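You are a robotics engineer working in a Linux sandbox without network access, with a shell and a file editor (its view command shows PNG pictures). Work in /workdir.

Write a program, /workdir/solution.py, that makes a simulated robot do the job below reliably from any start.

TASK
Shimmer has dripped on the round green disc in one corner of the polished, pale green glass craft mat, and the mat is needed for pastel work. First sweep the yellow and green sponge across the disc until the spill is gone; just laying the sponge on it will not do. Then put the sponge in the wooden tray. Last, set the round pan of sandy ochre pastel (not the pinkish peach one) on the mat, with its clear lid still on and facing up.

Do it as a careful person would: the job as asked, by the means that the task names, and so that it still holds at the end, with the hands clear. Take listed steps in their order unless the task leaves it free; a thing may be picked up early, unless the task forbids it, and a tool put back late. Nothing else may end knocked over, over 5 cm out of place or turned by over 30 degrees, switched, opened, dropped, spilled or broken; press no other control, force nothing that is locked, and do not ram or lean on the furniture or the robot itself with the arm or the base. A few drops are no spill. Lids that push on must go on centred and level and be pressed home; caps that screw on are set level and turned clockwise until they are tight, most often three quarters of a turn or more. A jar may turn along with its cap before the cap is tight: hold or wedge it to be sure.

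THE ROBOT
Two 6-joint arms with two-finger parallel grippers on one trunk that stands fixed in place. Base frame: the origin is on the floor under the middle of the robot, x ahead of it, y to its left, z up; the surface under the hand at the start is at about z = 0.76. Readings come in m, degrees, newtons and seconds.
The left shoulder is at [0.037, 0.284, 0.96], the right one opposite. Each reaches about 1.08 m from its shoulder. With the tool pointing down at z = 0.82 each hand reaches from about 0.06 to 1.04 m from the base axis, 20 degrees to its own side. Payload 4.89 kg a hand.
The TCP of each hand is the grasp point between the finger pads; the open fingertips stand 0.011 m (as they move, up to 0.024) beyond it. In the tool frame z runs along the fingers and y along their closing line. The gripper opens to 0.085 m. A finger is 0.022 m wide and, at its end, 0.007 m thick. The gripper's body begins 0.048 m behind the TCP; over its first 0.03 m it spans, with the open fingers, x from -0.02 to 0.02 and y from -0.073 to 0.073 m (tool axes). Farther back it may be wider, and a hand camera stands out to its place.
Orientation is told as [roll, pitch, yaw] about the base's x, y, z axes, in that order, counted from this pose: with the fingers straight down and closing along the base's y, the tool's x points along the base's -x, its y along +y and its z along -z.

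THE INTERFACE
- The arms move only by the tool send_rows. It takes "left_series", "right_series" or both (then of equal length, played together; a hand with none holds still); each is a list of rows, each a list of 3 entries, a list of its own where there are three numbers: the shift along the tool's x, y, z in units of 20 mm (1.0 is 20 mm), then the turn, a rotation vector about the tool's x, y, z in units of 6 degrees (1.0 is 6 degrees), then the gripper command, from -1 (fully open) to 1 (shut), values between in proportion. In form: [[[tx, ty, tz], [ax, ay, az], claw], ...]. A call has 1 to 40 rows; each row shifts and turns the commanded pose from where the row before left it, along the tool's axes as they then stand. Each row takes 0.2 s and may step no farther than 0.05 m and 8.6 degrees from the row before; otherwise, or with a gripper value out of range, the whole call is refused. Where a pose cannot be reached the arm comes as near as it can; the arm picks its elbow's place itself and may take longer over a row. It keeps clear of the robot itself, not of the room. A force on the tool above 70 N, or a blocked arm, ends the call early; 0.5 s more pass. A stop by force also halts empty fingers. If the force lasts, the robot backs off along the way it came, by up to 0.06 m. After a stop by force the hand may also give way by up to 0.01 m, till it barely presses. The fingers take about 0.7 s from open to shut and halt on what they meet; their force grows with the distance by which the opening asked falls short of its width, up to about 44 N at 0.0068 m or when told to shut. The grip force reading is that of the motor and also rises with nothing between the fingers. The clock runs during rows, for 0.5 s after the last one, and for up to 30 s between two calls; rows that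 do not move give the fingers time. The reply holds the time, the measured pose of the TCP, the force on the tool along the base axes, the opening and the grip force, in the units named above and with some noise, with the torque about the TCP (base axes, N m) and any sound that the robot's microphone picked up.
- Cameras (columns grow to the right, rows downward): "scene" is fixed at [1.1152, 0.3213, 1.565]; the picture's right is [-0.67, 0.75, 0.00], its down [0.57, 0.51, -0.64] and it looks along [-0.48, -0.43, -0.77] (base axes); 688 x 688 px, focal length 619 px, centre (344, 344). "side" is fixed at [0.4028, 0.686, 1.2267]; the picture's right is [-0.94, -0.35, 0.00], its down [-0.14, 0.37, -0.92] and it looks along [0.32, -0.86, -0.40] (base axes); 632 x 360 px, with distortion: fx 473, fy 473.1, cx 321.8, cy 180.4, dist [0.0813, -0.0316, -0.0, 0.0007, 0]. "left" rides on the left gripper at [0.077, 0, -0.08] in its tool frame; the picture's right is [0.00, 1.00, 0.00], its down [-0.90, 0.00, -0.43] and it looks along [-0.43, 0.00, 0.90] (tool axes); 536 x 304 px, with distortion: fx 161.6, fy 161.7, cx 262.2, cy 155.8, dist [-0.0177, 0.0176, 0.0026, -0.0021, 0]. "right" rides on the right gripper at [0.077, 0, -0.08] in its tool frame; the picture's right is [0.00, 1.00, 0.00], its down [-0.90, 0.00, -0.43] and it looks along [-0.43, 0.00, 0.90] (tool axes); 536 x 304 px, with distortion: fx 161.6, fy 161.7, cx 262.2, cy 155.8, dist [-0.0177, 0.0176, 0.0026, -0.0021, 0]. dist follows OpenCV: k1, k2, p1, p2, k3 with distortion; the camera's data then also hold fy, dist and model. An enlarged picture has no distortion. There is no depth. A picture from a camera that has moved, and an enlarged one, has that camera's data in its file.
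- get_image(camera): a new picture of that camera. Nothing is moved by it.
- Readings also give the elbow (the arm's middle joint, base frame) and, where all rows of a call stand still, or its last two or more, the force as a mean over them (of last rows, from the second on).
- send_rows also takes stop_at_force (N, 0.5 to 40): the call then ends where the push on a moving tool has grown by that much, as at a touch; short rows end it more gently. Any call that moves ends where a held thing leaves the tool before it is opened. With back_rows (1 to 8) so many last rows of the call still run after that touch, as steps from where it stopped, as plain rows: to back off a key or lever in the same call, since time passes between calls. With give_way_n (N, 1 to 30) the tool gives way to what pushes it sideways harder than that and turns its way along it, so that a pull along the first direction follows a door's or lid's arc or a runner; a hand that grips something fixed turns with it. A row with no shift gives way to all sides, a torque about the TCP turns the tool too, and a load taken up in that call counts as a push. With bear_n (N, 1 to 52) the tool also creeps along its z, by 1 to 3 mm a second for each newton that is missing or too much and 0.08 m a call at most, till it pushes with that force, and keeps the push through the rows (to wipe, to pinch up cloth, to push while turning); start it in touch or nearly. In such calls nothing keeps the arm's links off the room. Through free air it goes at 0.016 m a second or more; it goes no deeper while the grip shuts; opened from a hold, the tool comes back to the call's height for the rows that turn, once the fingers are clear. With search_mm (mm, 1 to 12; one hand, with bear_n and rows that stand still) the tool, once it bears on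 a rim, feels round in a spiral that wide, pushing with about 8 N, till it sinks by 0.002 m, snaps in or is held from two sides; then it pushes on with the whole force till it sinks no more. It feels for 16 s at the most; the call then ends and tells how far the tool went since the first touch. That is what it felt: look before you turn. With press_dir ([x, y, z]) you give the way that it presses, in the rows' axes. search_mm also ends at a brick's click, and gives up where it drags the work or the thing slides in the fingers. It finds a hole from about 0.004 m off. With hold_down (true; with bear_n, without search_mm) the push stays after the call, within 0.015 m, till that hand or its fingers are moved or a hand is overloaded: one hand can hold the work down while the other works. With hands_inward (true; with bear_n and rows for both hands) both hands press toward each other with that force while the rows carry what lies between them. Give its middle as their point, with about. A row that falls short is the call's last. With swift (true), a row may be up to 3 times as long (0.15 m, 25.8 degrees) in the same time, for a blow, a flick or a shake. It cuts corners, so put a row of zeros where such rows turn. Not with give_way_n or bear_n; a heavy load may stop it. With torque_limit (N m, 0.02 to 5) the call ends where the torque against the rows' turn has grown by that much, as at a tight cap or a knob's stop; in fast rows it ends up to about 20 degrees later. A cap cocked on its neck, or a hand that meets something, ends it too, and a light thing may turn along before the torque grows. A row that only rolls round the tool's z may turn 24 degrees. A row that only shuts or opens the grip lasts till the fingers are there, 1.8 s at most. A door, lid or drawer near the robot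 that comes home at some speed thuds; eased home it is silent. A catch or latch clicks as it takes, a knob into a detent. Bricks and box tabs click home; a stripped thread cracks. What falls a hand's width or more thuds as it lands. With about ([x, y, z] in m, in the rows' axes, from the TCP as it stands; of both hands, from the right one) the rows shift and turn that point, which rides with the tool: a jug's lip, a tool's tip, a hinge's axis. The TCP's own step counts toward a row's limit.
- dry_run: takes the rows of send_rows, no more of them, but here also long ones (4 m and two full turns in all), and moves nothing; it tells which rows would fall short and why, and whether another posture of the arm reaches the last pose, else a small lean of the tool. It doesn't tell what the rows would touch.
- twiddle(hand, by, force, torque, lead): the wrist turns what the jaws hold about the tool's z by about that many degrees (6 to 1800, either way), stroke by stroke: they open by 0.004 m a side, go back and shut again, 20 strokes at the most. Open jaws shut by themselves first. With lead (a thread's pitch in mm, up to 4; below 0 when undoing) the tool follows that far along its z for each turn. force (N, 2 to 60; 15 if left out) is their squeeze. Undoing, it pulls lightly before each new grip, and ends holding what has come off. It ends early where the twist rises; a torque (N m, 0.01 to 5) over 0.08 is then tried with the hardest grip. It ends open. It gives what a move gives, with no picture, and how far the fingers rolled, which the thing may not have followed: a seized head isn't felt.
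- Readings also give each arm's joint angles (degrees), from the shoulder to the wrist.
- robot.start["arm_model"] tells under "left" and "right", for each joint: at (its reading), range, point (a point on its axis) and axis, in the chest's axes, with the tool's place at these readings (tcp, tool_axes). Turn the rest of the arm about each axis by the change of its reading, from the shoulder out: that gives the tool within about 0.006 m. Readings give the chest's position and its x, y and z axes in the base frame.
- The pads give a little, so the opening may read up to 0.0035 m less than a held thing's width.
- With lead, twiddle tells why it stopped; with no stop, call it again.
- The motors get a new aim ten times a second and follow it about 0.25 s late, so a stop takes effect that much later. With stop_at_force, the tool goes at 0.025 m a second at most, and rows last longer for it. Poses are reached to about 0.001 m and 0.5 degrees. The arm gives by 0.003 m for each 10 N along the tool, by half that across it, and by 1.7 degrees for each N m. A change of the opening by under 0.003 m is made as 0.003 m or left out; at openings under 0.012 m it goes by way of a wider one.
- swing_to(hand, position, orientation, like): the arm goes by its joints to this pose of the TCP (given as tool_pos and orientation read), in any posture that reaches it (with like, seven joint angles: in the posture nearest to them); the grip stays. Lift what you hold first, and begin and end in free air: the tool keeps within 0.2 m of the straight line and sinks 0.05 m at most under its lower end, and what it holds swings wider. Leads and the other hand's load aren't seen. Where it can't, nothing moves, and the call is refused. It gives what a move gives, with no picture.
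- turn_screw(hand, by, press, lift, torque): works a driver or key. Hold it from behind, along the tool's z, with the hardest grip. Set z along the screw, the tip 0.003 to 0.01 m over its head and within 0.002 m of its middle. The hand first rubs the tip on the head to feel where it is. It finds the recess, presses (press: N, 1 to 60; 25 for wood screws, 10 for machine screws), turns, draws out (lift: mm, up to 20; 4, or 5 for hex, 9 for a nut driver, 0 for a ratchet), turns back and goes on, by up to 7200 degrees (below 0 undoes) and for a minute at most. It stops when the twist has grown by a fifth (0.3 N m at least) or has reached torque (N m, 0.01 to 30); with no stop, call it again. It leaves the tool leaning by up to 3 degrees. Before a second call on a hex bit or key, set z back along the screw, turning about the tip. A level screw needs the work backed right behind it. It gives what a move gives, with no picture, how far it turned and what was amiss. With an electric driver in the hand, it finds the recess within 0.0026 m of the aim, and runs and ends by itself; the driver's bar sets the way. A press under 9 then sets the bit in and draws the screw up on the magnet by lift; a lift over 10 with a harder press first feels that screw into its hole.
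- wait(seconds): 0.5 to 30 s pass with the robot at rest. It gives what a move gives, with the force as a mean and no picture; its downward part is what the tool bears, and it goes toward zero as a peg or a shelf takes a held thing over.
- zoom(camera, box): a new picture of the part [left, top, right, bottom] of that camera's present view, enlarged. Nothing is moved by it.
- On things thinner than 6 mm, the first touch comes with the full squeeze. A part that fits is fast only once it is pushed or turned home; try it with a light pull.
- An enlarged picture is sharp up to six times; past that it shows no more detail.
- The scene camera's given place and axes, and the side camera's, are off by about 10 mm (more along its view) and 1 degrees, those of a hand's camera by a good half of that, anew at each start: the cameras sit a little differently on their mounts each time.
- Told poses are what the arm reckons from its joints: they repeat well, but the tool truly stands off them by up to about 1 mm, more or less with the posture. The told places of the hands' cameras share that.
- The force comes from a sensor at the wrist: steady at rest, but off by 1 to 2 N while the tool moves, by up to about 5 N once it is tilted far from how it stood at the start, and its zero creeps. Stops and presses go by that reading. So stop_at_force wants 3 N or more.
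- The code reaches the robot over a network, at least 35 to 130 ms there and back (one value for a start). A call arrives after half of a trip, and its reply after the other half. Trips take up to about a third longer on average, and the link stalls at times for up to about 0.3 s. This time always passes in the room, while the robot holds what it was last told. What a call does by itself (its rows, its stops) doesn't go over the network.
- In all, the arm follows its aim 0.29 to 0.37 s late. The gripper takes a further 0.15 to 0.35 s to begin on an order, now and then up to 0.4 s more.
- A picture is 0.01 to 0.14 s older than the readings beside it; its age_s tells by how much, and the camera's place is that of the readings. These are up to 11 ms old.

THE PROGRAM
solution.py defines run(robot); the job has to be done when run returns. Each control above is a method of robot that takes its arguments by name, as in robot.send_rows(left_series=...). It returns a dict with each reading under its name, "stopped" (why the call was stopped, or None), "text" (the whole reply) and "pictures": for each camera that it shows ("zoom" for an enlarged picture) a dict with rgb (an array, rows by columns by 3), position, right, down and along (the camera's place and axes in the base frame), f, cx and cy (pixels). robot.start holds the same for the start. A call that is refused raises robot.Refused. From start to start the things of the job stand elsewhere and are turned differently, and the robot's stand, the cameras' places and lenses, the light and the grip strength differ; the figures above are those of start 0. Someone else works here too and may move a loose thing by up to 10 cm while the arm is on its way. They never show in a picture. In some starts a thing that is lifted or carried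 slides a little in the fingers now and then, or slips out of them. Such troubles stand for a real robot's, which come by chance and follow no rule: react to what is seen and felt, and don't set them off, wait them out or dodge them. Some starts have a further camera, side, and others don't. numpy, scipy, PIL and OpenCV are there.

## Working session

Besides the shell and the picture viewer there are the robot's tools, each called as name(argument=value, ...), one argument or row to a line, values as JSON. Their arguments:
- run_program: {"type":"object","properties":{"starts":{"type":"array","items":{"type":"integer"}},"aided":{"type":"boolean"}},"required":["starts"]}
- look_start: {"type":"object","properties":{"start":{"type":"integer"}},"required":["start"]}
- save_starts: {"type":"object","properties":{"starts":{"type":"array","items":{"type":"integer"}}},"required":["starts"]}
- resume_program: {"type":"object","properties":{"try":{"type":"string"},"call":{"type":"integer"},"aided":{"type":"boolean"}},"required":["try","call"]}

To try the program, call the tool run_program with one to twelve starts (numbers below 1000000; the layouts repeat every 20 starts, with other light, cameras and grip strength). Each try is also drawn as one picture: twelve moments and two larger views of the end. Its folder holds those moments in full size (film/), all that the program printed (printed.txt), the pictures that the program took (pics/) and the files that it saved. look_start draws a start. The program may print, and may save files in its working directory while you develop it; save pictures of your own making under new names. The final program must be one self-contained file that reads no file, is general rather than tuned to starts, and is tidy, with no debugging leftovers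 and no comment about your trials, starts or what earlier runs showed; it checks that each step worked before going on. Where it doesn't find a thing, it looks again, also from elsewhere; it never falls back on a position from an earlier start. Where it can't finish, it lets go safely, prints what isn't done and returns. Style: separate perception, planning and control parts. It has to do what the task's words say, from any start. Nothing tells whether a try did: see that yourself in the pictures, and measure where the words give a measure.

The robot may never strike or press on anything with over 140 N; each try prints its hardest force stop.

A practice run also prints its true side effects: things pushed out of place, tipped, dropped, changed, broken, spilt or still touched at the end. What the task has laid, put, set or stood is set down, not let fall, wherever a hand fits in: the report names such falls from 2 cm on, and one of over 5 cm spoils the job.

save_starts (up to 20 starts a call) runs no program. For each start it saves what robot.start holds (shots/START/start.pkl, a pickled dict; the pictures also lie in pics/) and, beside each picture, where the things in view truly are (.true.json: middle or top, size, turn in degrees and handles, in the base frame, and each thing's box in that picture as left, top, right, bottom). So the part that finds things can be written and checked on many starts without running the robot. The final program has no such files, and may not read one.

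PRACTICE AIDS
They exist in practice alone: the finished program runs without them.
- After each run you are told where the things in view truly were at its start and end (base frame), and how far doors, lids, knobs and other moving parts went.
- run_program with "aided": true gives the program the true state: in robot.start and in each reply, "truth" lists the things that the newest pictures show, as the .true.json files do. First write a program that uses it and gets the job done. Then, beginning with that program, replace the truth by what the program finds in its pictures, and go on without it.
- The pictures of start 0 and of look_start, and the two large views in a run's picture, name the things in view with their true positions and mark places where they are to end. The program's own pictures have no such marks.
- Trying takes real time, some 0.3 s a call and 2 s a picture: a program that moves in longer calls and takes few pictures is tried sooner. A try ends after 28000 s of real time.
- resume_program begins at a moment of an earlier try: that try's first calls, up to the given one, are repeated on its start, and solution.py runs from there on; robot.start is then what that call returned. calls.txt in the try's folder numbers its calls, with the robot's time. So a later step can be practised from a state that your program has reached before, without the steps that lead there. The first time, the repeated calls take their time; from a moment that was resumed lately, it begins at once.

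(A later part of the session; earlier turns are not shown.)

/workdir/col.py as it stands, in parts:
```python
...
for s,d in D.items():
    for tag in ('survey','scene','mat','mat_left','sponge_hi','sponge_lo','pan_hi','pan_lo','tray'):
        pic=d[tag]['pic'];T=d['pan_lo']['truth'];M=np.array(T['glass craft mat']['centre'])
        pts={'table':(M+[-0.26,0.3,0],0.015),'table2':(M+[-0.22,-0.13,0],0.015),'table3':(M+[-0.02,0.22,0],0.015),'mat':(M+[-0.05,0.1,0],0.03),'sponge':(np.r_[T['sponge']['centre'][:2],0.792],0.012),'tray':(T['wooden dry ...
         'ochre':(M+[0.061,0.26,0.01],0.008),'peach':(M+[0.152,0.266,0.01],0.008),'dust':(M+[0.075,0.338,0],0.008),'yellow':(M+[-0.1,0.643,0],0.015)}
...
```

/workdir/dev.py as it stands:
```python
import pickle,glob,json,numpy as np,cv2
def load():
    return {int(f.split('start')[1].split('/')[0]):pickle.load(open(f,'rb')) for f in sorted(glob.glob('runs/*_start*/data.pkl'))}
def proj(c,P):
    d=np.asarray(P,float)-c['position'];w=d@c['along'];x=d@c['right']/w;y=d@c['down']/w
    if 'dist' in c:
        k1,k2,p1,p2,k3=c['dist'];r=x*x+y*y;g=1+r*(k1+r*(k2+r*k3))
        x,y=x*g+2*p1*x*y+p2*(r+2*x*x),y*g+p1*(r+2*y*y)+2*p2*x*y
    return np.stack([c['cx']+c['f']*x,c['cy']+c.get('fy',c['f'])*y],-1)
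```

View /workdir/v/a.png

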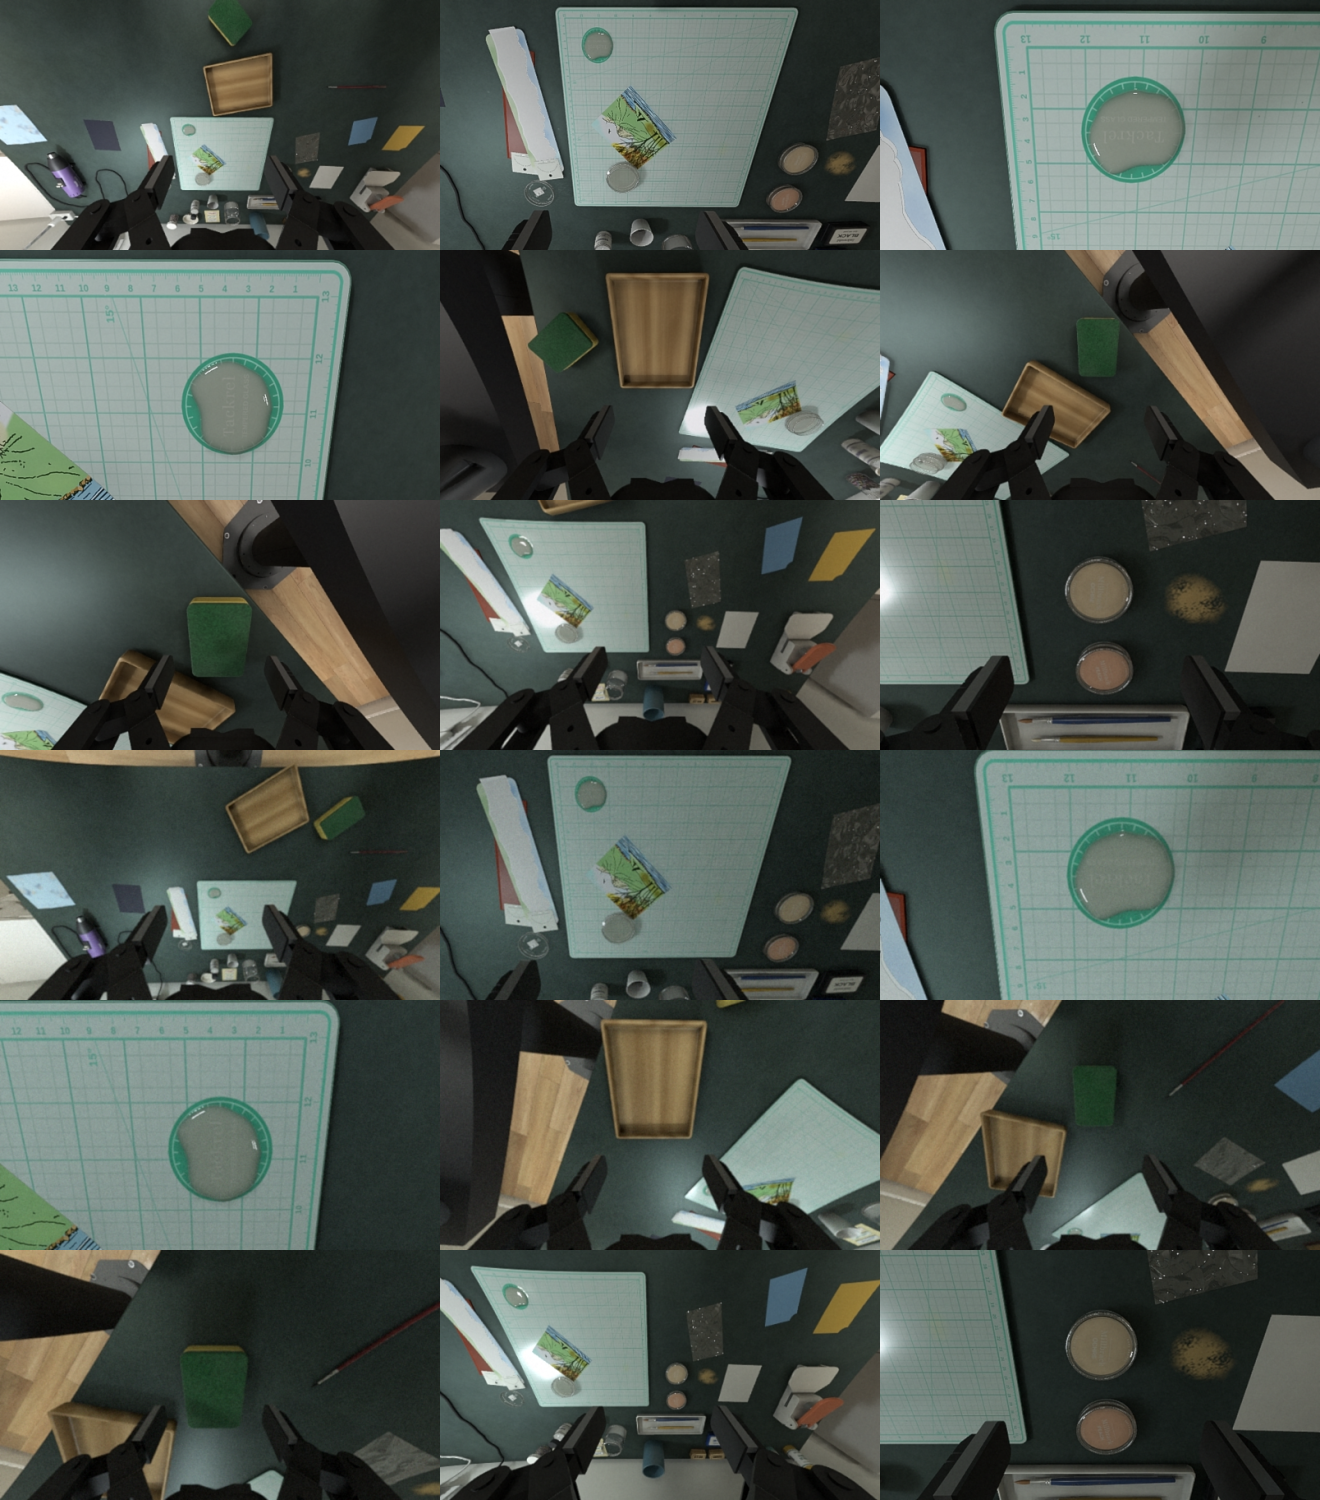

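```bash
mkdir -p /workdir/src; cd /workdir; cat > src/a_head.py <<'E'
"""Wipe the shimmer off the mat's green disc, put the sponge in the wooden
tray and set the ochre pastel pan on the mat.

Parts: measures and geometry, perception, planning, control, the job.
Lengths are in metres, angles in degrees, places in the robot's base frame.
"""
from dataclasses import dataclass

import cv2
import numpy as np
from scipy import ndimage
from scipy.optimize import least_squares, minimize
from scipy.spatial.transform import Rotation

# =============================================================================
# Measures and geometry
# =============================================================================

TABLE_Z = 0.76
MAT_SIDE, MAT_THICKNESS = 0.356, 0.005
MAT_Z = TABLE_Z + MAT_THICKNESS
DISC_RADIUS = 0.022
SPONGE_LENGTH, SPONGE_WIDTH, SPONGE_HEIGHT = 0.090, 0.060, 0.032
SCOURER_THICKNESS = 0.007
TRAY_LENGTH, TRAY_WIDTH, TRAY_HEIGHT = 0.190, 0.150, 0.022
TRAY_WALL, TRAY_FLOOR = 0.007, 0.005
PAN_RADIUS, PAN_HEIGHT = 0.031, 0.017
PASTEL_RADIUS, PASTEL_HEIGHT = 0.0255, 0.011

FULL_OPENING = 0.085
TOOL_DOWN = np.diag([-1.0, 1.0, -1.0])


def heading(yaw):
    """The level unit vector at this yaw."""
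    return np.array([np.cos(np.radians(yaw)), np.sin(np.radians(yaw))])


def bearing(vector):
    return float(np.degrees(np.arctan2(vector[1], vector[0])))


def wrap(angle, period=180.0, near=0.0):
    """The angle nearest to `near` that equals this one up to the period."""
    return near + (angle - near + period / 2) % period - period / 2


def plane_turn(yaw):
    c, s = heading(yaw)
    return np.array([[c, -s], [s, c]])


def at_height(xy, z):
    xy = np.asarray(xy, float)[..., :2]
    return np.concatenate([xy, np.full(xy.shape[:-1] + (1,), z)], axis=-1)


def distance(a, b):
    return float(np.linalg.norm(np.asarray(a)[:2] - np.asarray(b)[:2]))


def fingers_down(yaw):
    """Tool axes with the fingers straight down, closing across the yaw's direction."""
    return Rotation.from_euler("z", yaw, degrees=True).as_matrix() @ TOOL_DOWN


def fingertip_reach(opening):
    """How far the fingertips stand beyond the TCP at this opening."""
    return 0.024 - 0.013 * (opening / FULL_OPENING) ** 2


def rounded_box(length, width, radius):
    """The outline of a box with round corners, about its middle."""
    arcs = []
    for k, (sx, sy) in enumerate([(1, 1), (-1, 1), (-1, -1), (1, -1)]):
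        middle = [sx * (length / 2 - radius), sy * (width / 2 - radius)]
        arcs.append(middle + radius * heading(90.0 * k + np.linspace(0, 90, 7)).T)
    return np.vstack(arcs)


def circle(radius):
    return radius * heading(np.arange(0, 360, 10.0)).T


@dataclass
class Place:
    """Where a thing lies: its middle, the yaw of its long side, its foot and top."""
    xy: np.ndarray
    yaw: float = 0.0
    foot: float = TABLE_Z
    top: float = TABLE_Z

    def to_own(self, xy):
        return (np.asarray(xy)[..., :2] - self.xy) @ plane_turn(self.yaw)

    def to_base(self, own):
        return np.asarray(own) @ plane_turn(self.yaw).T + self.xy

    def margin(self, xy, length, width):
        """How far points lie inside a box of this size round the middle."""
        return np.min([length / 2, width / 2] - np.abs(self.to_own(xy)), axis=-1)
E
cat > src/b_perception.py <<'E'


# =============================================================================
# Perception
# =============================================================================
# Pictures are redrawn as seen from straight above. Colours are judged by the
# log ratios red/green and blue/green, which hardly depend on brightness, and
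# things are found by fitting their known outlines to the colour evidence.

TABLE_TINT = np.array([-0.19, -0.10])
WORK_AREA = (np.array([0.66, 0.0]), np.array([0.48, 0.68]))


class View:
    """A picture with its camera, and the hand that carries the camera, if any."""

    def __init__(self, picture, hand=None, cast=(0.0, 0.0)):
        self.rgb = np.asarray(picture["rgb"], np.float32)
        self.position = np.array(picture["position"], float)
        self.axes = np.array([picture[k] for k in ("right", "down", "along")], float)
        self.focal = np.array([picture["f"], picture.get("fy", picture["f"])], float)
        self.centre = np.array([picture["cx"], picture["cy"]], float)
        self.distortion = picture.get("dist")
        self.hand = hand
        self.cast = np.array(cast, float)

    def project(self, points):
        """Pixels of points; those behind the camera fall outside the picture."""
        local = (np.asarray(points) - self.position) @ self.axes.T
        depth = np.maximum(local[..., 2], 1e-4)
        x, y = np.clip(local[..., 0] / depth, -4, 4), np.clip(local[..., 1] / depth, -4, 4)
        if self.distortion is not None:
            k1, k2, p1, p2, k3 = self.distortion
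            r2 = x * x + y * y
            edge = np.sum(((self.centre + 10) / self.focal) ** 2)
            bounded = np.minimum(r2, 1.1 * edge)
            gain = 1 + bounded * (k1 + bounded * (k2 + bounded * k3))
            x, y = (x * gain + 2 * p1 * x * y + p2 * (r2 + 2 * x * x),
                    y * gain + 2 * p2 * x * y + p1 * (r2 + 2 * y * y))
        pixels = np.stack([x, y], axis=-1) * self.focal + self.centre - 0.5
        return np.where(local[..., 2:] > 1e-3, pixels, -1e3)

    def cast_onto(self, points, z):
        """Where the lines of sight through points meet the height z."""
        rays = np.asarray(points) - self.position
        return self.position[:2] + rays[..., :2] * (z - self.position[2]) / rays[..., 2:]

    def hidden(self, points):
        """Which points lie behind the camera's own gripper or its load."""
        if self.hand is None:
            return np.zeros(points.shape[:-1], bool)
        origin = (self.position - self.hand.position) @ self.hand.axes
        rays = (points - self.position) @ self.hand.axes
        hidden = np.zeros(points.shape[:-1], bool)
        inner, tip = self.hand.opening / 2, fingertip_reach(self.hand.opening) + 0.007
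        for x in (0.016, 0.0, -0.016):
            part = (x - origin[0]) / np.minimum(rays[..., 0], -1e-6)
            y = np.abs(origin[1] + part * rays[..., 1])
            z = origin[2] + part * rays[..., 2]
            finger = (z < tip) & (y > inner - 0.008) & (y < inner + 0.018 + 0.6 * (tip - z))
            hidden |= (part < 1) & (finger | ((z < -0.025) & (y < 0.095)))
        if self.hand.load is not None:
            length, width, depth = self.hand.load
            for z in (0.0, depth):
                part = (z - origin[2]) / np.maximum(rays[..., 2], 1e-6)
                xy = np.abs(origin[:2] + part[..., None] * rays[..., :2])
                hidden |= (xy[..., 0] < length / 2 + 0.008) & (xy[..., 1] < width / 2 + 0.008)
        return hidden


class TopView:
    """A part of a view redrawn on a level plane; rows run along x, columns along y."""

    def __init__(self, view, middle, half, z, cell, blur=0.8):
        self.view, self.z, self.cell = view, z, cell
        count = np.ceil(np.broadcast_to(half, 2) / cell).astype(int)
        self.origin = np.asarray(middle)[:2] - count * cell
        self.xy = self.origin + cell * np.moveaxis(np.indices(2 * count + 1), 0, -1)
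        points = at_height(self.xy, z)
        pixels = view.project(points).astype(np.float32)
        height, width = view.rgb.shape[:2]
        inside = np.all((pixels >= 0) & (pixels <= [width - 1, height - 1]), axis=-1)
        self.seen = inside & ~view.hidden(points)
        rgb = cv2.remap(cv2.GaussianBlur(view.rgb, (0, 0), blur), pixels, None,
                        cv2.INTER_LINEAR, borderMode=cv2.BORDER_REPLICATE) + 1.0
        self.light = rgb[..., 1]
        self.red = np.log(rgb[..., 0] / self.light) - view.cast[0]
        self.blue = np.log(rgb[..., 2] / self.light) - view.cast[1]
        self.glare = rgb.min(axis=-1) > 232

    def index(self, xy):
        return (np.asarray(xy) - self.origin) / self.cell

    def sample(self, image, xy):
        where = np.moveaxis(self.index(xy), -1, 0)
        return ndimage.map_coordinates(image.astype(float), where, order=1, mode="nearest")

    def mask(self, outline):
        return polygon_mask(self.index(outline), self.seen.shape)

    def radius_from(self, xy):
        return np.linalg.norm(self.xy - xy, axis=-1)

    def median(self, image, where, default):
        where = where & self.seen
        return float(np.median(image[where])) if where.sum() > 30 else default


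def polygon_mask(corners, shape):
    mask = np.zeros(shape, np.uint8)
    cv2.fillPoly(mask, [np.round(corners[:, ::-1] * 16).astype(np.int32)], 1, shift=4)
    return mask > 0


def above(value, limit, softness):
    """Soft evidence from -1 to 1 that a value exceeds a limit."""
    return np.clip((value - limit) / softness, -1.0, 1.0)


def all_of(*evidence):
    return np.minimum.reduce(evidence)


def table_cells(top):
    return top.seen & (top.red < -0.09) & (top.red > -0.36) & (top.light > 22) & (top.light < 95)


def colour_cast(view):
    """A camera's colour cast, told from the dark green table top."""
    top = TopView(view, *WORK_AREA, TABLE_Z, 0.008, blur=1.5)
    table = table_cells(top)
    tint = [top.median(top.red, table, TABLE_TINT[0]), top.median(top.blue, table, TABLE_TINT[1])]
    return np.clip(view.cast + tint - TABLE_TINT, -0.1, 0.1)


def table_extent(top):
    """The cells within the table's rim, which tells wood on it from the wooden floor."""
    table = ndimage.binary_opening(table_cells(top), iterations=max(1, int(0.012 / top.cell)))
    labels, _ = ndimage.label(table)
    areas = np.bincount(labels.ravel())
    areas[0] = 0
    cells = np.argwhere((areas > 0.1 * areas.max())[labels])
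    if len(cells) < 3:
        return np.zeros_like(table)
    return polygon_mask(cv2.convexHull(cells.astype(np.int32))[:, 0].astype(float), table.shape)


def scourer_evidence(top):
    return all_of(above(-top.red, 0.36, 0.12), above(-top.blue, 0.25, 0.10),
                  above(top.light, 16, 6))


def foam_evidence(top):
    return all_of(above(-top.blue, 0.62, 0.12), above(top.red, -0.15, 0.1),
                  above(top.light, 28, 8))


def sponge_evidence(top):
    return np.maximum(scourer_evidence(top), foam_evidence(top))


def wood_evidence(top):
    return all_of(above(top.red, 0.02, 0.08), above(-top.blue, 0.2, 0.08),
                  above(top.light, 26, 8))


def pastel_evidence(top):
    table = top.median(top.light, table_cells(top), 48.0)
    return all_of(above(top.red, 0.02, 0.05), above(-top.blue, 0.13, 0.05),
                  above(top.blue, -0.37, 0.05), above(top.light, 1.5 * table, 0.35 * table))


def mat_evidence(top):
    table = top.median(top.light, table_cells(top), 55.0)
    return all_of(above(top.light, min(2.0 * table, 115.0), 20), above(-top.red, 0.0, 0.04),
                  above(-top.blue, 0.005, 0.03))


@dataclass
class Fit:
    """A fitted outline; the shares tell how much of it is seen and how well it agrees."""
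    place: Place
    seen: float
    filled: float
    overflow: float

    def holds(self, seen, filled=0.8, overflow=0.3):
        return self.seen >= seen and self.filled >= filled and self.overflow <= overflow


class OutlineFitter:
    """Fits an upright prism's silhouette to colour evidence in a top view."""

    def __init__(self, top, evidence, outline, foot, height, known=True):
        self.top, self.outline, self.heights = top, outline, (foot, foot + height)
        self.known = top.seen & known
        self.evidence = np.where(self.known, evidence, 0.0).astype(np.float32)
        self.running_sum = np.cumsum(self.evidence, axis=0, dtype=float) - self.evidence / 2
        self.rim = max(0.006, 2.5 * top.cell)

    def silhouette(self, place, grow=0.0):
        half = np.abs(self.outline).max(axis=0)
        corners = place.to_base(self.outline * (1 + grow / half))
        points = np.vstack([self.top.view.cast_onto(at_height(corners, z), self.top.z)
                            for z in self.heights])
        return points[cv2.convexHull(points.astype(np.float32), returnPoints=False)[:, 0]]

    def total(self, polygon):
        """The evidence summed over a polygon, as an integral round its edge."""
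        sides = np.roll(polygon, -1, axis=0) - polygon
        points = polygon + np.linspace(0.01, 0.99, 50)[:, None, None] * sides
        values = self.top.sample(self.running_sum, points).mean(axis=0)
        return float(values @ sides[:, 1]) / self.top.cell

    def guesses(self, yaws, count):
        """The best matches of the outline, slid and turned over the whole top view."""
        reach = int((np.linalg.norm(self.outline, axis=1).max() + self.rim) / self.top.cell) + 2
        scores = []
        for yaw in yaws:
            corners = self.outline @ plane_turn(yaw).T / self.top.cell + reach
            inner = polygon_mask(corners, (2 * reach + 1,) * 2)
            outer = ndimage.distance_transform_edt(~inner) <= self.rim / self.top.cell
            kernel = 2 * inner.astype(np.float32) - outer
            scores.append(cv2.filter2D(self.evidence, -1, kernel, borderType=cv2.BORDER_CONSTANT))
        best, turn = np.max(scores, axis=0), np.argmax(scores, axis=0)
        inside = ndimage.uniform_filter(np.maximum(self.evidence, 0), reach)
        best[inside < 0.1] = 0
        for _ in range(count):
            cell = np.unravel_index(np.argmax(best), best.shape)
            if best[cell] <= 0:
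                return
            yield Place(self.top.xy[cell], yaws[turn[cell]])
            best[self.top.radius_from(self.top.xy[cell]) < reach * self.top.cell] = 0

    def refine(self, guess):
        def place_at(v):
            return Place(guess.xy + v[:2] * self.top.cell, guess.yaw + v[2], *self.heights)

        def cost(v):
            place = place_at(v)
            return (0.5 * self.total(self.silhouette(place, self.rim))
                    - 1.5 * self.total(self.silhouette(place)) + 0.02 * v @ v)

        simplex = np.vstack([np.zeros(3), np.diag([2.0, 2.0, 4.0])])
        options = {"initial_simplex": simplex, "xatol": 0.05, "fatol": 0.5, "maxfev": 250}
        place = place_at(minimize(cost, np.zeros(3), method="Nelder-Mead", options=options).x)
        polygon = self.silhouette(place)
        inner = self.top.mask(polygon) & self.known
        ring = (self.top.mask(self.silhouette(place, 2 * self.rim)) & self.known
                & ~self.top.mask(self.silhouette(place, 0.6 * self.rim)))
        area = cv2.contourArea((polygon / self.top.cell).astype(np.float32))
        agrees = self.evidence > 0
        return Fit(place, inner.sum() / area, (agrees & inner).sum() / max(1, inner.sum()),
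                   (agrees & ring).sum() / max(1, ring.sum()))

    def fits(self, yaws=(0.0,), count=1):
        return [self.refine(guess) for guess in self.guesses(yaws, count)]


def search_area(near, reach):
    """The middle and half size of the ground to search, and whether it is all the table."""
    return (*WORK_AREA, True) if near is None else (near, reach, False)


def find_mat(view):
    top = TopView(view, *WORK_AREA, MAT_Z, 0.004)
    fitter = OutlineFitter(top, mat_evidence(top), rounded_box(MAT_SIDE, MAT_SIDE, 0.008),
                           TABLE_Z, MAT_THICKNESS, known=~top.glare)
    fits = fitter.fits(np.arange(-45, 45, 7.5))
    return fits[0].place if fits and fits[0].holds(0.45, 0.65) else None


def find_tray(view, near=None):
    middle, half, wide = search_area(near, 0.30)
    top = TopView(view, middle, half, TABLE_Z + TRAY_HEIGHT / 2, 0.004 if wide else 0.003)
    known = table_extent(top) & ~ndimage.binary_dilation(sponge_evidence(top) > 0, iterations=2)
    fitter = OutlineFitter(top, wood_evidence(top), rounded_box(TRAY_LENGTH, TRAY_WIDTH, 0.008),
                           TABLE_Z, TRAY_HEIGHT, known)
    fits = [fit for fit in fitter.fits(np.arange(-90, 90, 10.0), 2) if fit.holds(0.5)]
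    return fits[0].place if fits else None


def find_sponge(view, near=None, foot=TABLE_Z):
    """The sponge lying with its green scourer up."""
    middle, half, wide = search_area(near, 0.20)
    z = foot + SPONGE_HEIGHT
    top = TopView(view, middle, half, z - SCOURER_THICKNESS / 2, 0.003 if wide else 0.0015)
    fitter = OutlineFitter(top, scourer_evidence(top),
                           rounded_box(SPONGE_LENGTH, SPONGE_WIDTH, 0.008),
                           z - SCOURER_THICKNESS, SCOURER_THICKNESS)
    fits = [fit for fit in fitter.fits(np.arange(-90, 90, 10.0), 2) if fit.holds(0.6, 0.7)]
    return Place(fits[0].place.xy, fits[0].place.yaw, foot, z) if fits else None


def find_pans(view, near=None, foot=TABLE_Z):
    """The round pastel pans in view, each with the redness of its pastel."""
    middle, half, wide = search_area(near, 0.22)
    top = TopView(view, middle, half, foot + PASTEL_HEIGHT, 0.002 if wide else 0.0012)
    fitter = OutlineFitter(top, pastel_evidence(top), circle(PASTEL_RADIUS), top.z, 0.0)
    pans = []
    for fit in fitter.fits(count=6):
        if fit.holds(0.75, 0.8, 0.3):
            core = top.radius_from(fit.place.xy) < 0.7 * PASTEL_RADIUS
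            pans.append((Place(fit.place.xy, 0.0, foot, foot + PAN_HEIGHT),
                         top.median(top.red, core, 1.0)))
    return pans


def find_disc(view, near, reach):
    """The middle of the green disc, found by its rim, which the spill leaves free."""
    top = TopView(view, near, reach + 2 * DISC_RADIUS, MAT_Z, 0.0006, blur=0.6)
    green = np.where(top.seen, np.clip(top.blue - top.red, -0.1, 0.6), 0.0)
    size = int(1.4 * DISC_RADIUS / top.cell)
    radius = top.cell * np.hypot(*(np.indices((2 * size + 1,) * 2) - size))
    rim = np.abs(radius - DISC_RADIUS + 0.0012) < 0.0012
    outside = np.abs(radius - DISC_RADIUS - 0.003) < 0.0018
    kernel = rim / rim.sum() - outside / outside.sum()
    score = cv2.filter2D(green.astype(np.float32), -1, kernel.astype(np.float32))
    score[top.radius_from(near) > reach] = 0
    cell = np.unravel_index(np.argmax(score), score.shape)
    middle = top.xy[cell]
    rays = heading(np.arange(0, 360, 10.0)).T
    steps = (top.sample(green, middle + rays * (DISC_RADIUS - 0.0012))
             - top.sample(green, middle + rays * (DISC_RADIUS + 0.003)))
    if np.mean(steps > 0.04) < 0.75:
        return None
    peak = ndimage.center_of_mass(np.maximum(score - 0.85 * score[cell], 0))
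    return top.origin + top.cell * np.array(peak)
E
cat > tp.py <<'E'
from dev import *
import time,types
exec(open('src/a_head.py').read()+open('src/b_perception.py').read())
D=load()
def mk(e,cast):
    h=types.SimpleNamespace(position=e['pose'][0],axes=e['pose'][1],opening=e['opening'],load=None) if 'pose' in e else None
    return View(e['pic'],h,cast)
def err(p,t,yaw=None,per=180):
    if p is None:return 'NONE'
    xy=p.xy if hasattr(p,'xy') else p
    return str(((xy-np.array(t[:2]))*1000).round().astype(int).tolist()+([round(wrap(p.yaw-yaw,per))] if yaw is not None else [])).replace(' ','')
if __name__=='__main__':
  for s,d in D.items():
    T=d['pan_lo']['truth'];M=np.array(T['glass craft mat']['centre']);t0=time.time()
    cr,cl,cs=[colour_cast(mk(d[k],(0,0))) for k in('survey','park','scene')]
    V={k:mk(e,cs if k=='scene' else cl if k[:3] in('par','pan') or 'left' in k else cr) for k,e in d.items()}
    c=np.array(T['sponge']['corners']);e=c[1]-c[0]
    if np.linalg.norm(e[:2])<0.075:e=c[2]-c[1]
    sp=T['sponge']['centre'];tr=T['wooden drying tray']
    print(s,'mat',*[err(find_mat(V[k]),M,0,90) for k in('survey','scene','mat','mat_left')],'| tray',*[err(find_tray(V[k],n),tr['centre'],tr['yaw']) for k,n in(('survey',None),('scene',None),('tray',tr['centre']))],
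      '| sp',*[err(find_sponge(V[k],n),sp,bearing(e)) for k,n in(('survey',None),('scene',None),('sponge_hi',sp),('sponge_lo',sp))])
    dc=M[:2]-0.128
    print('    disc',*[err(find_disc(V[k],dc,0.04),dc) for k in('scene','mat','disc0','disc-90','disc90')],'| pans',*[' '.join(err(p,M+[0.061,0.26,0])+'%.2f'%r for p,r in sorted(find_pans(V[k],n),key=lambda a:a[1]))+' ;' for k,n in(('scene',None),('mat_left',None),('pan_hi',M[:2]+[.06,.26]),('pan_lo',M[:2]+[.06,.26]))],round(time.time()-t0))
E
python3 tp.py
```

```text
20 mat NONE [-15,8,0] [-1,-4,1] [-6,1,1] | tray [0,-16,0] [-8,16,0] [-6,-4,0] | sp [1,1,-1] [-12,3,0] [-6,2,0] [-5,-3,2]
    disc NONE NONE NONE NONE NONE | pans [-19,1]0.09 [71,7]0.22 ; [-8,3]0.07 [83,13]0.19 ; [-6,1]0.07 [87,7]0.19 ; [-5,1]0.07 ; 2
21 mat [4,-2,-1] [13,3,1] [1,3,1] [0,1,0] | tray [-1,-1,0] [17,0,1] [1,0,-1] | sp [2,11,1] [9,0,1] [0,5,2] [3,3,0]
    disc NONE NONE NONE NONE NONE | pans [9,4]0.09 [101,10]0.21 ; [2,5]0.08 [94,15]0.20 ; [-4,3]0.09 [97,6]0.21 [97,6]0.21 ; [-3,0]0.08 ; 2
22 mat [-3,5,-1] [-10,1,0] [-2,5,0] [4,-3,1] | tray [-2,10,0] [-9,2,0] [5,4,0] | sp [-2,6,1] [-7,1,0] [-4,5,1] [-6,5,0]
    disc NONE [-1,16] [-3,15] [5,12] [-5,6] | pans [-12,1]0.07 [79,6]0.20 ; [3,-7]0.06 [92,-1]0.18 [112,474]0.48 ; [4,-5]0.07 [92,0]0.20 ; [2,-5]0.07 ; 2
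23 mat [5,-16,-1] [8,-5,0] [4,-9,0] [4,2,1] | tray [4,-10,1] [3,-7,0] [1,-5,0] | sp [1,-6,1] [4,-3,0] [-1,-7,3] [0,-5,0]
    disc NONE NONE NONE NONE NONE | pans [7,-1]0.09 ; [0,-2]0.06 [89,3]0.18 ; [-1,1]0.08 [86,6]0.20 ; [-5,2]0.08 ; 2
24 mat [-1,1,-1] [14,3,1] [2,5,0] [-6,1,1] | tray [1,7,0] [13,2,1] NONE | sp [4,10,1] [16,2,2] [-1,6,0] [-2,4,0]
    disc NONE NONE [3,14] [4,7] [-5,13] | pans [9,4]0.08 ; [-10,0]0.07 [81,6]0.19 ; [-7,-1]0.07 [82,5]0.20 ; [-8,-1]0.07 ; 2
25 mat [1,-11,-1] [-9,14,1] [2,-6,-1] [-5,-2,1] | tray [1,-4,-1] [-3,10,1] NONE | sp [0,-2,0] [-8,9,0] [-2,-2,0] [0,-2,-1]
    disc NONE NONE NONE NONE NONE | pans [-16,15]0.09 [76,21]0.21 ; [-8,1]0.08 [86,10]0.20 ; [-7,1]0.08 [93,5]0.20 [93,4]0.20 ; [0,-1]0.07 ; 2
26 mat [-7,1,0] [7,-1,1] [-7,7,-1] [-1,-3,1] | tray [-12,7,0] [12,1,0] [-14,8,-1] | sp [-7,8,-2] [9,-1,0] [4,14,0] [4,8,-1]
    disc NONE NONE NONE NONE NONE | pans [4,-3]0.09 ; [-3,-6]0.07 [85,1]0.19 ; [-2,-4]0.07 [88,3]0.20 ; [-4,-3]0.07 ; 2
27 mat [6,-7,-2] [-9,0,-1] [6,2,1] [0,-5,0] | tray [5,4,0] [-4,3,0] NONE | sp [6,5,1] [-3,-3,1] [5,0,0] [4,1,0]
    disc [-9,11] NONE NONE NONE NONE | pans [-11,-3]0.09 [80,2]0.21 ; [1,-6]0.08 [92,0]0.20 ; [2,-5]0.08 [92,-1]0.20 ; [1,-5]0.08 ; 2
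28 mat [0,-10,-1] [19,-1,-1] [2,-5,1] [-6,4,1] | tray [1,-6,0] [27,0,-1] [-1,-3,0] | sp [2,-4,0] [30,-3,-1] [-1,-2,0] [-1,-1,0]
    disc NONE NONE NONE NONE NONE | pans [22,0]0.10 [113,5]0.22 ; [3,3]0.09 [94,11]0.20 ; [2,3]0.09 [-7,3]0.09 [97,5]0.21 [97,5]0.21 ; [2,-1]0.08 [-5,1]0.09 ; 2
29 mat [2,-6,0] [15,-5,0] [2,-3,1] [-5,0,0] | tray [1,-2,0] [14,-7,0] [2,-4,0] | sp [4,-1,0] [12,-4,0] [-4,-4,0] [-4,-3,1]
    disc NONE NONE NONE NONE NONE | pans [8,-4]0.07 [104,6]0.20 ; [-2,2]0.07 [94,7]0.19 ; [-5,0]0.07 [94,5]0.19 ; [-1,-3]0.07 ; 2
```

```bash
cd /workdir; cat > t2.py <<'E'
from tp import *
ims=[]
for s in (20,22,24,25,26,28):
    d=D[s];T=d['pan_lo']['truth'];M=np.array(T['glass craft mat']['centre']);cr=colour_cast(mk(d['survey'],(0,0)))
    rs=[]
    for k in('disc0','disc-90','disc90'):
        v=mk(d[k],cr);top=TopView(v,M[:2]+[-0.128,-0.12],0.045,MAT_Z,0.0003)
        g=top.blue-top.red;m=ndimage.binary_opening(g>0.2,iterations=2);l,n=ndimage.label(ndimage.binary_fill_holes(ndimage.binary_closing(m,iterations=4)));m=l==np.argmax(np.bincount(l.ravel())[1:])+1
        (cy,cx),r=cv2.minEnclosingCircle(np.argwhere(m).astype(np.float32));rs.append((np.round((top.origin+np.array([cy,cx])*top.cell-M[:2])*1000,1).tolist(),round(r*0.3,1)))
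    a=np.clip(g*400+50,0,255)
    v=mk(d['pan_hi'],colour_cast(mk(d['park'],(0,0))));top=TopView(v,M[:2]+[0.061,0.26],0.045,0.771,0.0003);e=pastel_evidence(top)
    print(s,rs,np.sqrt((e>0).sum()/np.pi)*0.3)
    tr=T['wooden drying tray']['centre'];top=TopView(mk(d['tray'],cr),tr,0.3,0.771,0.002)
    w=(wood_evidence(top)*100+128)*np.where(table_extent(top)&top.seen,1,0.4)
    ims.append(np.vstack([cv2.resize(x.astype(np.uint8),(220,220)) for x in (a,e*100+128,w,table_cells(top)*255)]))
cv2.imwrite('v/a.png',np.hstack(ims))
E
python3 t2.py
```

```text
20 [([-128.5, -120.7], 27.1), ([-131.7, -117.2], 26.2), ([-126.5, -118.7], 26.2)] 28.089503015800343
22 [([-131.4, -112.6], 24.3), ([-123.5, -115.0], 24.3), ([-134.1, -120.9], 24.4)] 26.621798299271063
24 [([-125.6, -112.9], 24.4), ([-124.3, -120.8], 24.4), ([-134.0, -114.1], 24.3)] 27.14238628011938
25 [([-128.9, -120.3], 25.4), ([-131.0, -117.9], 25.4), ([-129.8, -115.6], 25.4)] 28.865617498487705
26 [([-136.5, -114.8], 27.5), ([-125.6, -108.9], 27.4), ([-121.3, -118.3], 27.4)] 27.138164084203634
28 [([-128.6, -119.7], 24.8), ([-130.1, -119.5], 24.8), ([-128.3, -117.7], 24.9)] 29.661995721847376
```

View /workdir/v/a.png

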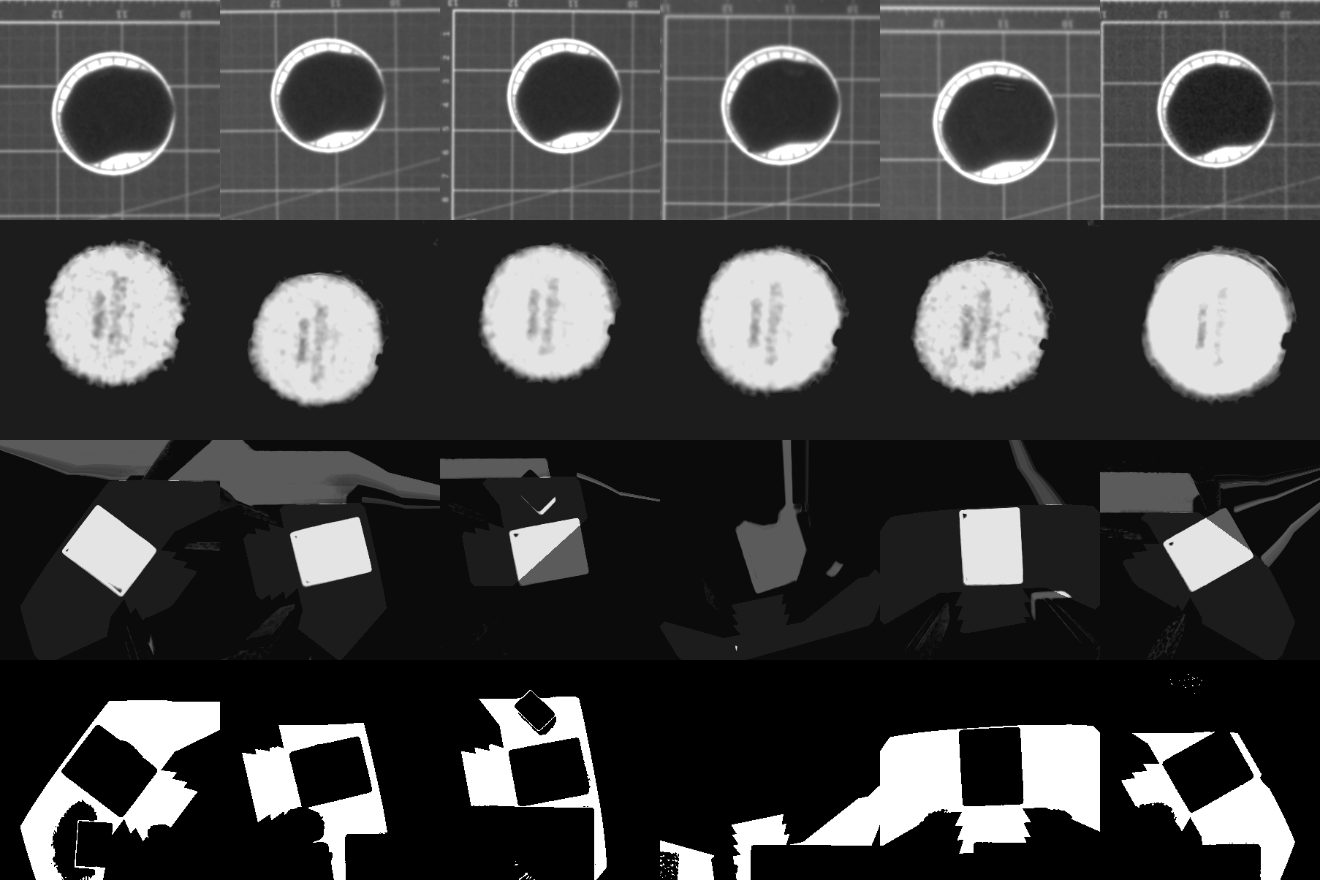

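```bash
cd /workdir; python3 - <<'E'
import re
s=open('src/a_head.py').read()
s=s.replace('DISC_RADIUS = 0.022','DISC_RADIUS = 0.025').replace('PASTEL_HEIGHT = 0.0255','PASTEL_HEIGHT = 0.027')
open('src/a_head.py','w').write(s)
s=open('src/b_perception.py').read()
s=s.replace('''    def project(self, points):''','''    def remounted(self, mount):
        """This view with the camera shifted and turned (radians) along its own axes."""
        view = copy(self)
        view.position = self.position + mount[:3] @ self.axes
        view.axes = Rotation.from_rotvec(mount[3:]).as_matrix().T @ self.axes
        return view

    def look_up(self, points, blur):
        """The colours at points, and which of the points are in sight."""
        pixels = self.project(points).astype(np.float32)
        height, width = self.rgb.shape[:2]
        inside = np.all((pixels >= 0) & (pixels <= [width - 1, height - 1]), axis=-1)
        rgb = cv2.remap(cv2.GaussianBlur(self.rgb, (0, 0), blur), pixels, None,
                        cv2.INTER_LINEAR, borderMode=cv2.BORDER_REPLICATE)
        return rgb + 1.0, inside & ~self.hidden(points)

    def project(self, points):''')
a=s.index('        points = at_height(self.xy, z)');b=s.index('        self.light = rgb[..., 1]')
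s=s[:a]+'        rgb, self.seen = view.look_up(at_height(self.xy, z), blur)\n'+s[b:]
s=s.replace('''    table = ndimage.binary_opening(table_cells(top), iterations=max(1, int(0.012 / top.cell)))
''','''    greenish = top.seen & (ndimage.gaussian_filter(top.red, 1.0) < -0.06) & (top.light > 24)
    table = ndimage.binary_opening(greenish, iterations=max(1, int(0.008 / top.cell)))
''').replace('areas > 0.1 * areas.max()','areas > 0.05 * areas.max()')
s+='''

def mat_edge_points(view, mat):
    """Points on the mat's four edges as this view shows them, and the side of each."""
    offsets = np.arange(-0.02, 0.02, 0.0004)
    stations = np.linspace(-0.45, 0.45, 30) * MAT_SIDE
    points, sides = [], []
    for side in range(4):
        own = np.stack(np.meshgrid(MAT_SIDE / 2 + offsets, stations), axis=-1)
        lines = at_height(mat.to_base(own @ plane_turn(90.0 * side).T), MAT_Z)
        colours, seen = view.look_up(lines, 0.6)
        for line, light in zip(lines[seen.all(axis=1)], colours[seen.all(axis=1), :, 1]):
            inner, outer = np.median(light[:20]), np.percentile(light[-45:], 25)
            excess = light - (inner + outer) / 2
            k = int(np.argmax(excess < 0))
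            if 1.7 * outer < inner < 232 and k > 10:
                points.append(line[k - 1] + (line[k] - line[k - 1])
                              * excess[k - 1] / (excess[k - 1] - excess[k]))
                sides.append(side)
    return np.reshape(points, (-1, 3)), np.array(sides, int)


def calibrate(views, mat):
    """How a hand camera truly sits on its mount, from several views of the mat's edges."""
    spread = np.array([0.004, 0.004, 0.008, 0.008, 0.008, 0.008, 0.02, 0.02, 2.0, 0.0005])
    state = np.zeros(10)

    def mat_at(v):
        return Place(mat.xy + v[6:8], mat.yaw + v[8], TABLE_Z, MAT_Z)

    def misfit(v, sightings):
        parts = [v / spread]
        for view, rays, sides in sightings:
            view = view.remounted(v[:6])
            hits = view.cast_onto(view.position + rays @ view.axes, MAT_Z)
            out = np.sum(mat_at(v).to_own(hits) * heading(90.0 * sides).T, axis=1)
            error = (out - MAT_SIDE / 2 - v[9]) / (0.004 * np.linalg.norm(rays, axis=1))
            parts.append(np.sign(error) * np.sqrt(np.log1p(error ** 2)))
        return np.concatenate(parts)

    for _ in range(2):
        sightings = []
        for view in views:
            moved = view.remounted(state[:6])
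            points, sides = mat_edge_points(moved, mat_at(state))
            sightings.append((view, (points - moved.position) @ moved.axes.T, sides))
        state = least_squares(misfit, state, x_scale=spread, args=(sightings,)).x
    return state[:6], mat_at(state)
'''
open('src/b_perception.py','w').write(s)
s=open('src/a_head.py').read().replace('from dataclasses','from copy import copy\nfrom dataclasses');open('src/a_head.py','w').write(s)
E
cat > t3.py <<'E'
from tp import *
for s,d in D.items():
    T=d['pan_lo']['truth'];M=np.array(T['glass craft mat']['centre']);t0=time.time()
    cr=colour_cast(mk(d['survey'],(0,0)))
    V={k:mk(e,cr) for k,e in d.items()}
    mat=find_mat(V['mat'])
    mount,m=calibrate([V[k] for k in('mat','disc0','disc-90','disc90')],mat)
    V={k:v.remounted(mount) for k,v in V.items()}
    c=np.array(T['sponge']['corners']);e=c[1]-c[0]
    if np.linalg.norm(e[:2])<0.075:e=c[2]-c[1]
    sp=T['sponge']['centre'];tr=T['wooden drying tray'];dc=M[:2]+[-0.1285,-0.118]
    print(s,(mount[:3]*1000).round(1),np.degrees(mount[3:]).round(2),'mat',err(m,M,0,90),'| tray',*[err(find_tray(V[k],n),tr['centre'],tr['yaw']) for k,n in(('survey',None),('tray',tr['centre']))],
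      '| sp',*[err(find_sponge(V[k],n),sp,bearing(e)) for k,n in(('survey',None),('sponge_hi',sp),('sponge_lo',sp))],'disc',*[err(find_disc(V[k],dc,0.04),dc) for k in('mat','disc0','disc-90','disc90')],round(time.time()-t0,1))
for s,d in D.items(): print(s,[int(np.median(d[k]['pic']['rgb'][...,1][:200])) for k in d])
E
python3 t3.py
```

```text
20 [ 0.6 -0.8  8.3] [-0.19  0.48  0.31] mat [0,-1,0] | tray [2,-3,0] [-1,2,0] | sp [3,3,-2] [0,-1,1] [0,-2,0] disc [0,0] [1,0] [0,-2] [0,2] 0.8
21 [-0.6  0.2  5.7] [ 0.26 -0.24 -0.24] mat [0,0,0] | tray [0,-1,0] [-1,0,0] | sp [1,3,1] [0,3,0] [1,2,0] disc [0,1] [-1,0] [0,2] [0,-1] 0.8
22 [-5.4  3.9 -3.7] [ 0.13 -0.02  0.13] mat [0,1,0] | tray [0,2,0] [0,1,0] | sp [0,4,1] [-1,0,1] [-2,0,1] disc [1,2] [-1,1] [0,2] [0,0] 0.7
23 [ 2.8 -1.4  2.5] [0.32 0.54 0.33] mat [1,-2,0] | tray [0,-1,1] [0,0,0] | sp [-1,1,1] [0,0,0] [0,0,0] disc [0,0] [0,0] [-1,0] [-1,1] 0.8
24 [-2.9 -1.  -7. ] [-0.32 -0.45 -0.39] mat [0,0,0] | tray [0,1,0] [-1,0,0] | sp [2,4,2] [1,2,0] [0,1,0] disc [0,1] [1,1] [-1,0] [-1,3] 0.8
25 [ 1.1 -0.6  2.9] [-0.04  0.37  0.07] mat [1,-1,0] | tray [2,1,-1] NONE | sp [1,2,1] [0,0,0] [0,0,-1] disc [0,1] [0,0] [0,0] [-1,0] 0.7
26 [-0.3  3.1 10.1] [-0.58 -0.59 -0.46] mat [-1,1,0] | tray [0,3,0] [-1,2,0] | sp [1,3,-2] [0,2,0] [0,1,0] disc [-1,1] [-1,1] [-1,2] [-1,1] 0.8
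27 [-3.7 -2.  -1. ] [0.31 0.2  0.11] mat [1,0,0] | tray [1,2,0] NONE | sp [2,4,0] [0,1,0] [-1,1,0] disc [1,2] [0,1] [0,1] [0,1] 0.7
28 [-1.1  0.4 -0.6] [0.06 0.47 0.38] mat [0,-2,0] | tray [1,-1,-1] [0,-1,-1] | sp [2,2,0] [0,-1,0] [-1,-1,-1] disc [0,0] [0,0] [-1,-1] [-1,1] 0.7
29 [ 3.7 -2.4 -2.3] [-0.21  0.07  0.  ] mat [0,1,0] | tray [0,1,0] [1,1,0] | sp [3,3,-1] [0,-2,0] [0,-1,0] disc [2,1] [2,1] [0,-1] [0,3] 0.7
20 [52, 97, 102, 136, 127, 131, 158, 78, 56, 43, 73, 117, 53, 43]
21 [62, 81, 100, 145, 130, 147, 176, 74, 49, 66, 74, 124, 54, 52]
22 [70, 99, 116, 126, 139, 138, 161, 108, 57, 64, 71, 129, 62, 57]
23 [66, 73, 109, 143, 147, 153, 186, 80, 54, 56, 79, 108, 60, 47]
24 [64, 76, 82, 121, 136, 149, 164, 66, 64, 65, 72, 114, 53, 47]
25 [60, 74, 81, 120, 113, 134, 139, 138, 51, 44, 68, 103, 52, 43]
26 [55, 76, 95, 114, 110, 127, 119, 52, 106, 62, 69, 98, 47, 41]
27 [58, 74, 72, 135, 128, 153, 147, 146, 44, 68, 75, 105, 58, 50]
28 [63, 64, 94, 113, 124, 141, 149, 55, 39, 39, 73, 114, 45, 49]
29 [54, 66, 95, 124, 132, 138, 151, 62, 55, 51, 70, 106, 49, 43]
```

```bash
cd /workdir; python3 - <<'E'
from dev import *
D=load()
cv2.imwrite('v/a.png',np.hstack([D[25]['tray']['pic']['rgb'],D[27]['tray']['pic']['rgb'],D[26]['sponge_hi']['pic']['rgb']])[...,::-1])
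for s in (25,27):
    im=D[s]['tray']['pic']['rgb'].astype(float)
    print([(np.median(im[y-4:y+4,x-4:x+4].reshape(-1,3),0)) for x,y in((100,60),(150,120),(420,60),(380,120),(265,170))])
E
```

```text
[array([133.5, 150. , 143. ]), array([135.5, 153. , 145. ]), array([122.,  94.,  87.]), array([170., 177., 174.]), array([142., 160., 154.])]
[array([141. , 156.5, 150. ]), array([148. , 164. , 158.5]), array([188. , 206. , 184.5]), array([196., 203., 201.]), array([163., 182., 177.])]
```

View /workdir/v/a.png

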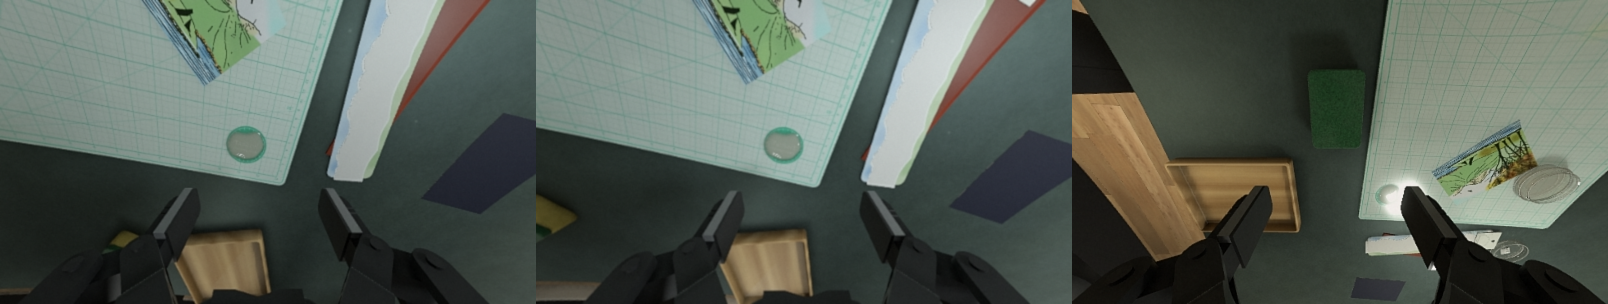

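```bash
cd /workdir; python3 - <<'E'
from dev import *
from scipy.spatial.transform import Rotation as Rot
D=load()
for s in (25,27,26):
  for k in ('disc-90','disc90','tray','sponge_hi'):
    p,R=D[s][k]['pose'];t=D[s][k]['truth']['wooden drying tray'];print(s,k,p,Rot.from_matrix(R@np.diag([-1,1,-1])).as_euler('xyz',degrees=True).round(),t['centre'],t['yaw'])
E
cat runs/004_start2[57]/printed.txt; sed -n 8,16p runs/004_start25/calls.txt;  cat runs/004_start*/printed.txt | wc
```

```text
25 disc-90 [ 0.6128 -0.2621  0.87  ] [  0.  -0. -90.] [0.359, -0.206, 0.771] 18.0
25 disc90 [ 0.612  -0.2176  0.8703] [   0.   -0. -168.] [0.359, -0.206, 0.771] 18.0
25 tray [ 0.6116 -0.2187  0.8703] [  -0.    0. -169.] [0.359, -0.206, 0.771] 18.0
25 sponge_hi [ 0.3972 -0.0508  0.9212] [ -0.   0. -24.] [0.359, -0.206, 0.771] 18.0
27 disc-90 [ 0.6617 -0.2107  0.8696] [  0.   0. -90.] [0.414, -0.182, 0.771] -159.0
27 disc90 [ 0.6628 -0.1703  0.8691] [   0.   -0. -165.] [0.414, -0.182, 0.771] -159.0
27 tray [ 0.6622 -0.1718  0.8692] [  -0.   -0. -165.] [0.414, -0.182, 0.771] -159.0
27 sponge_hi [0.479  0.1516 0.922 ] [  0.   0. -45.] [0.414, -0.182, 0.771] -159.0
26 disc-90 [ 0.7122 -0.2605  0.8695] [  0.   0. -90.] [0.453, -0.213, 0.771] -177.0
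26 disc90 [ 0.7121 -0.2181  0.87  ] [   0.    0. -169.] [0.453, -0.213, 0.771] -177.0
26 tray [ 0.4923 -0.2111  0.928 ] [ 0. -0.  3.] [0.453, -0.213, 0.771] -177.0
26 sponge_hi [ 0.6139 -0.0857  0.9195] [ -0.  -0. -88.] [0.453, -0.213, 0.771] -177.0
8 8.7 s zoom
9 11.7 s send_rows
10 11.8 s zoom
11 14.6 s send_rows
12 14.6 s zoom
13 15.5 s send_rows
14 15.5 s get_image
15 19.9 s send_rows
16 20.0 s get_image
      0       0       0
```

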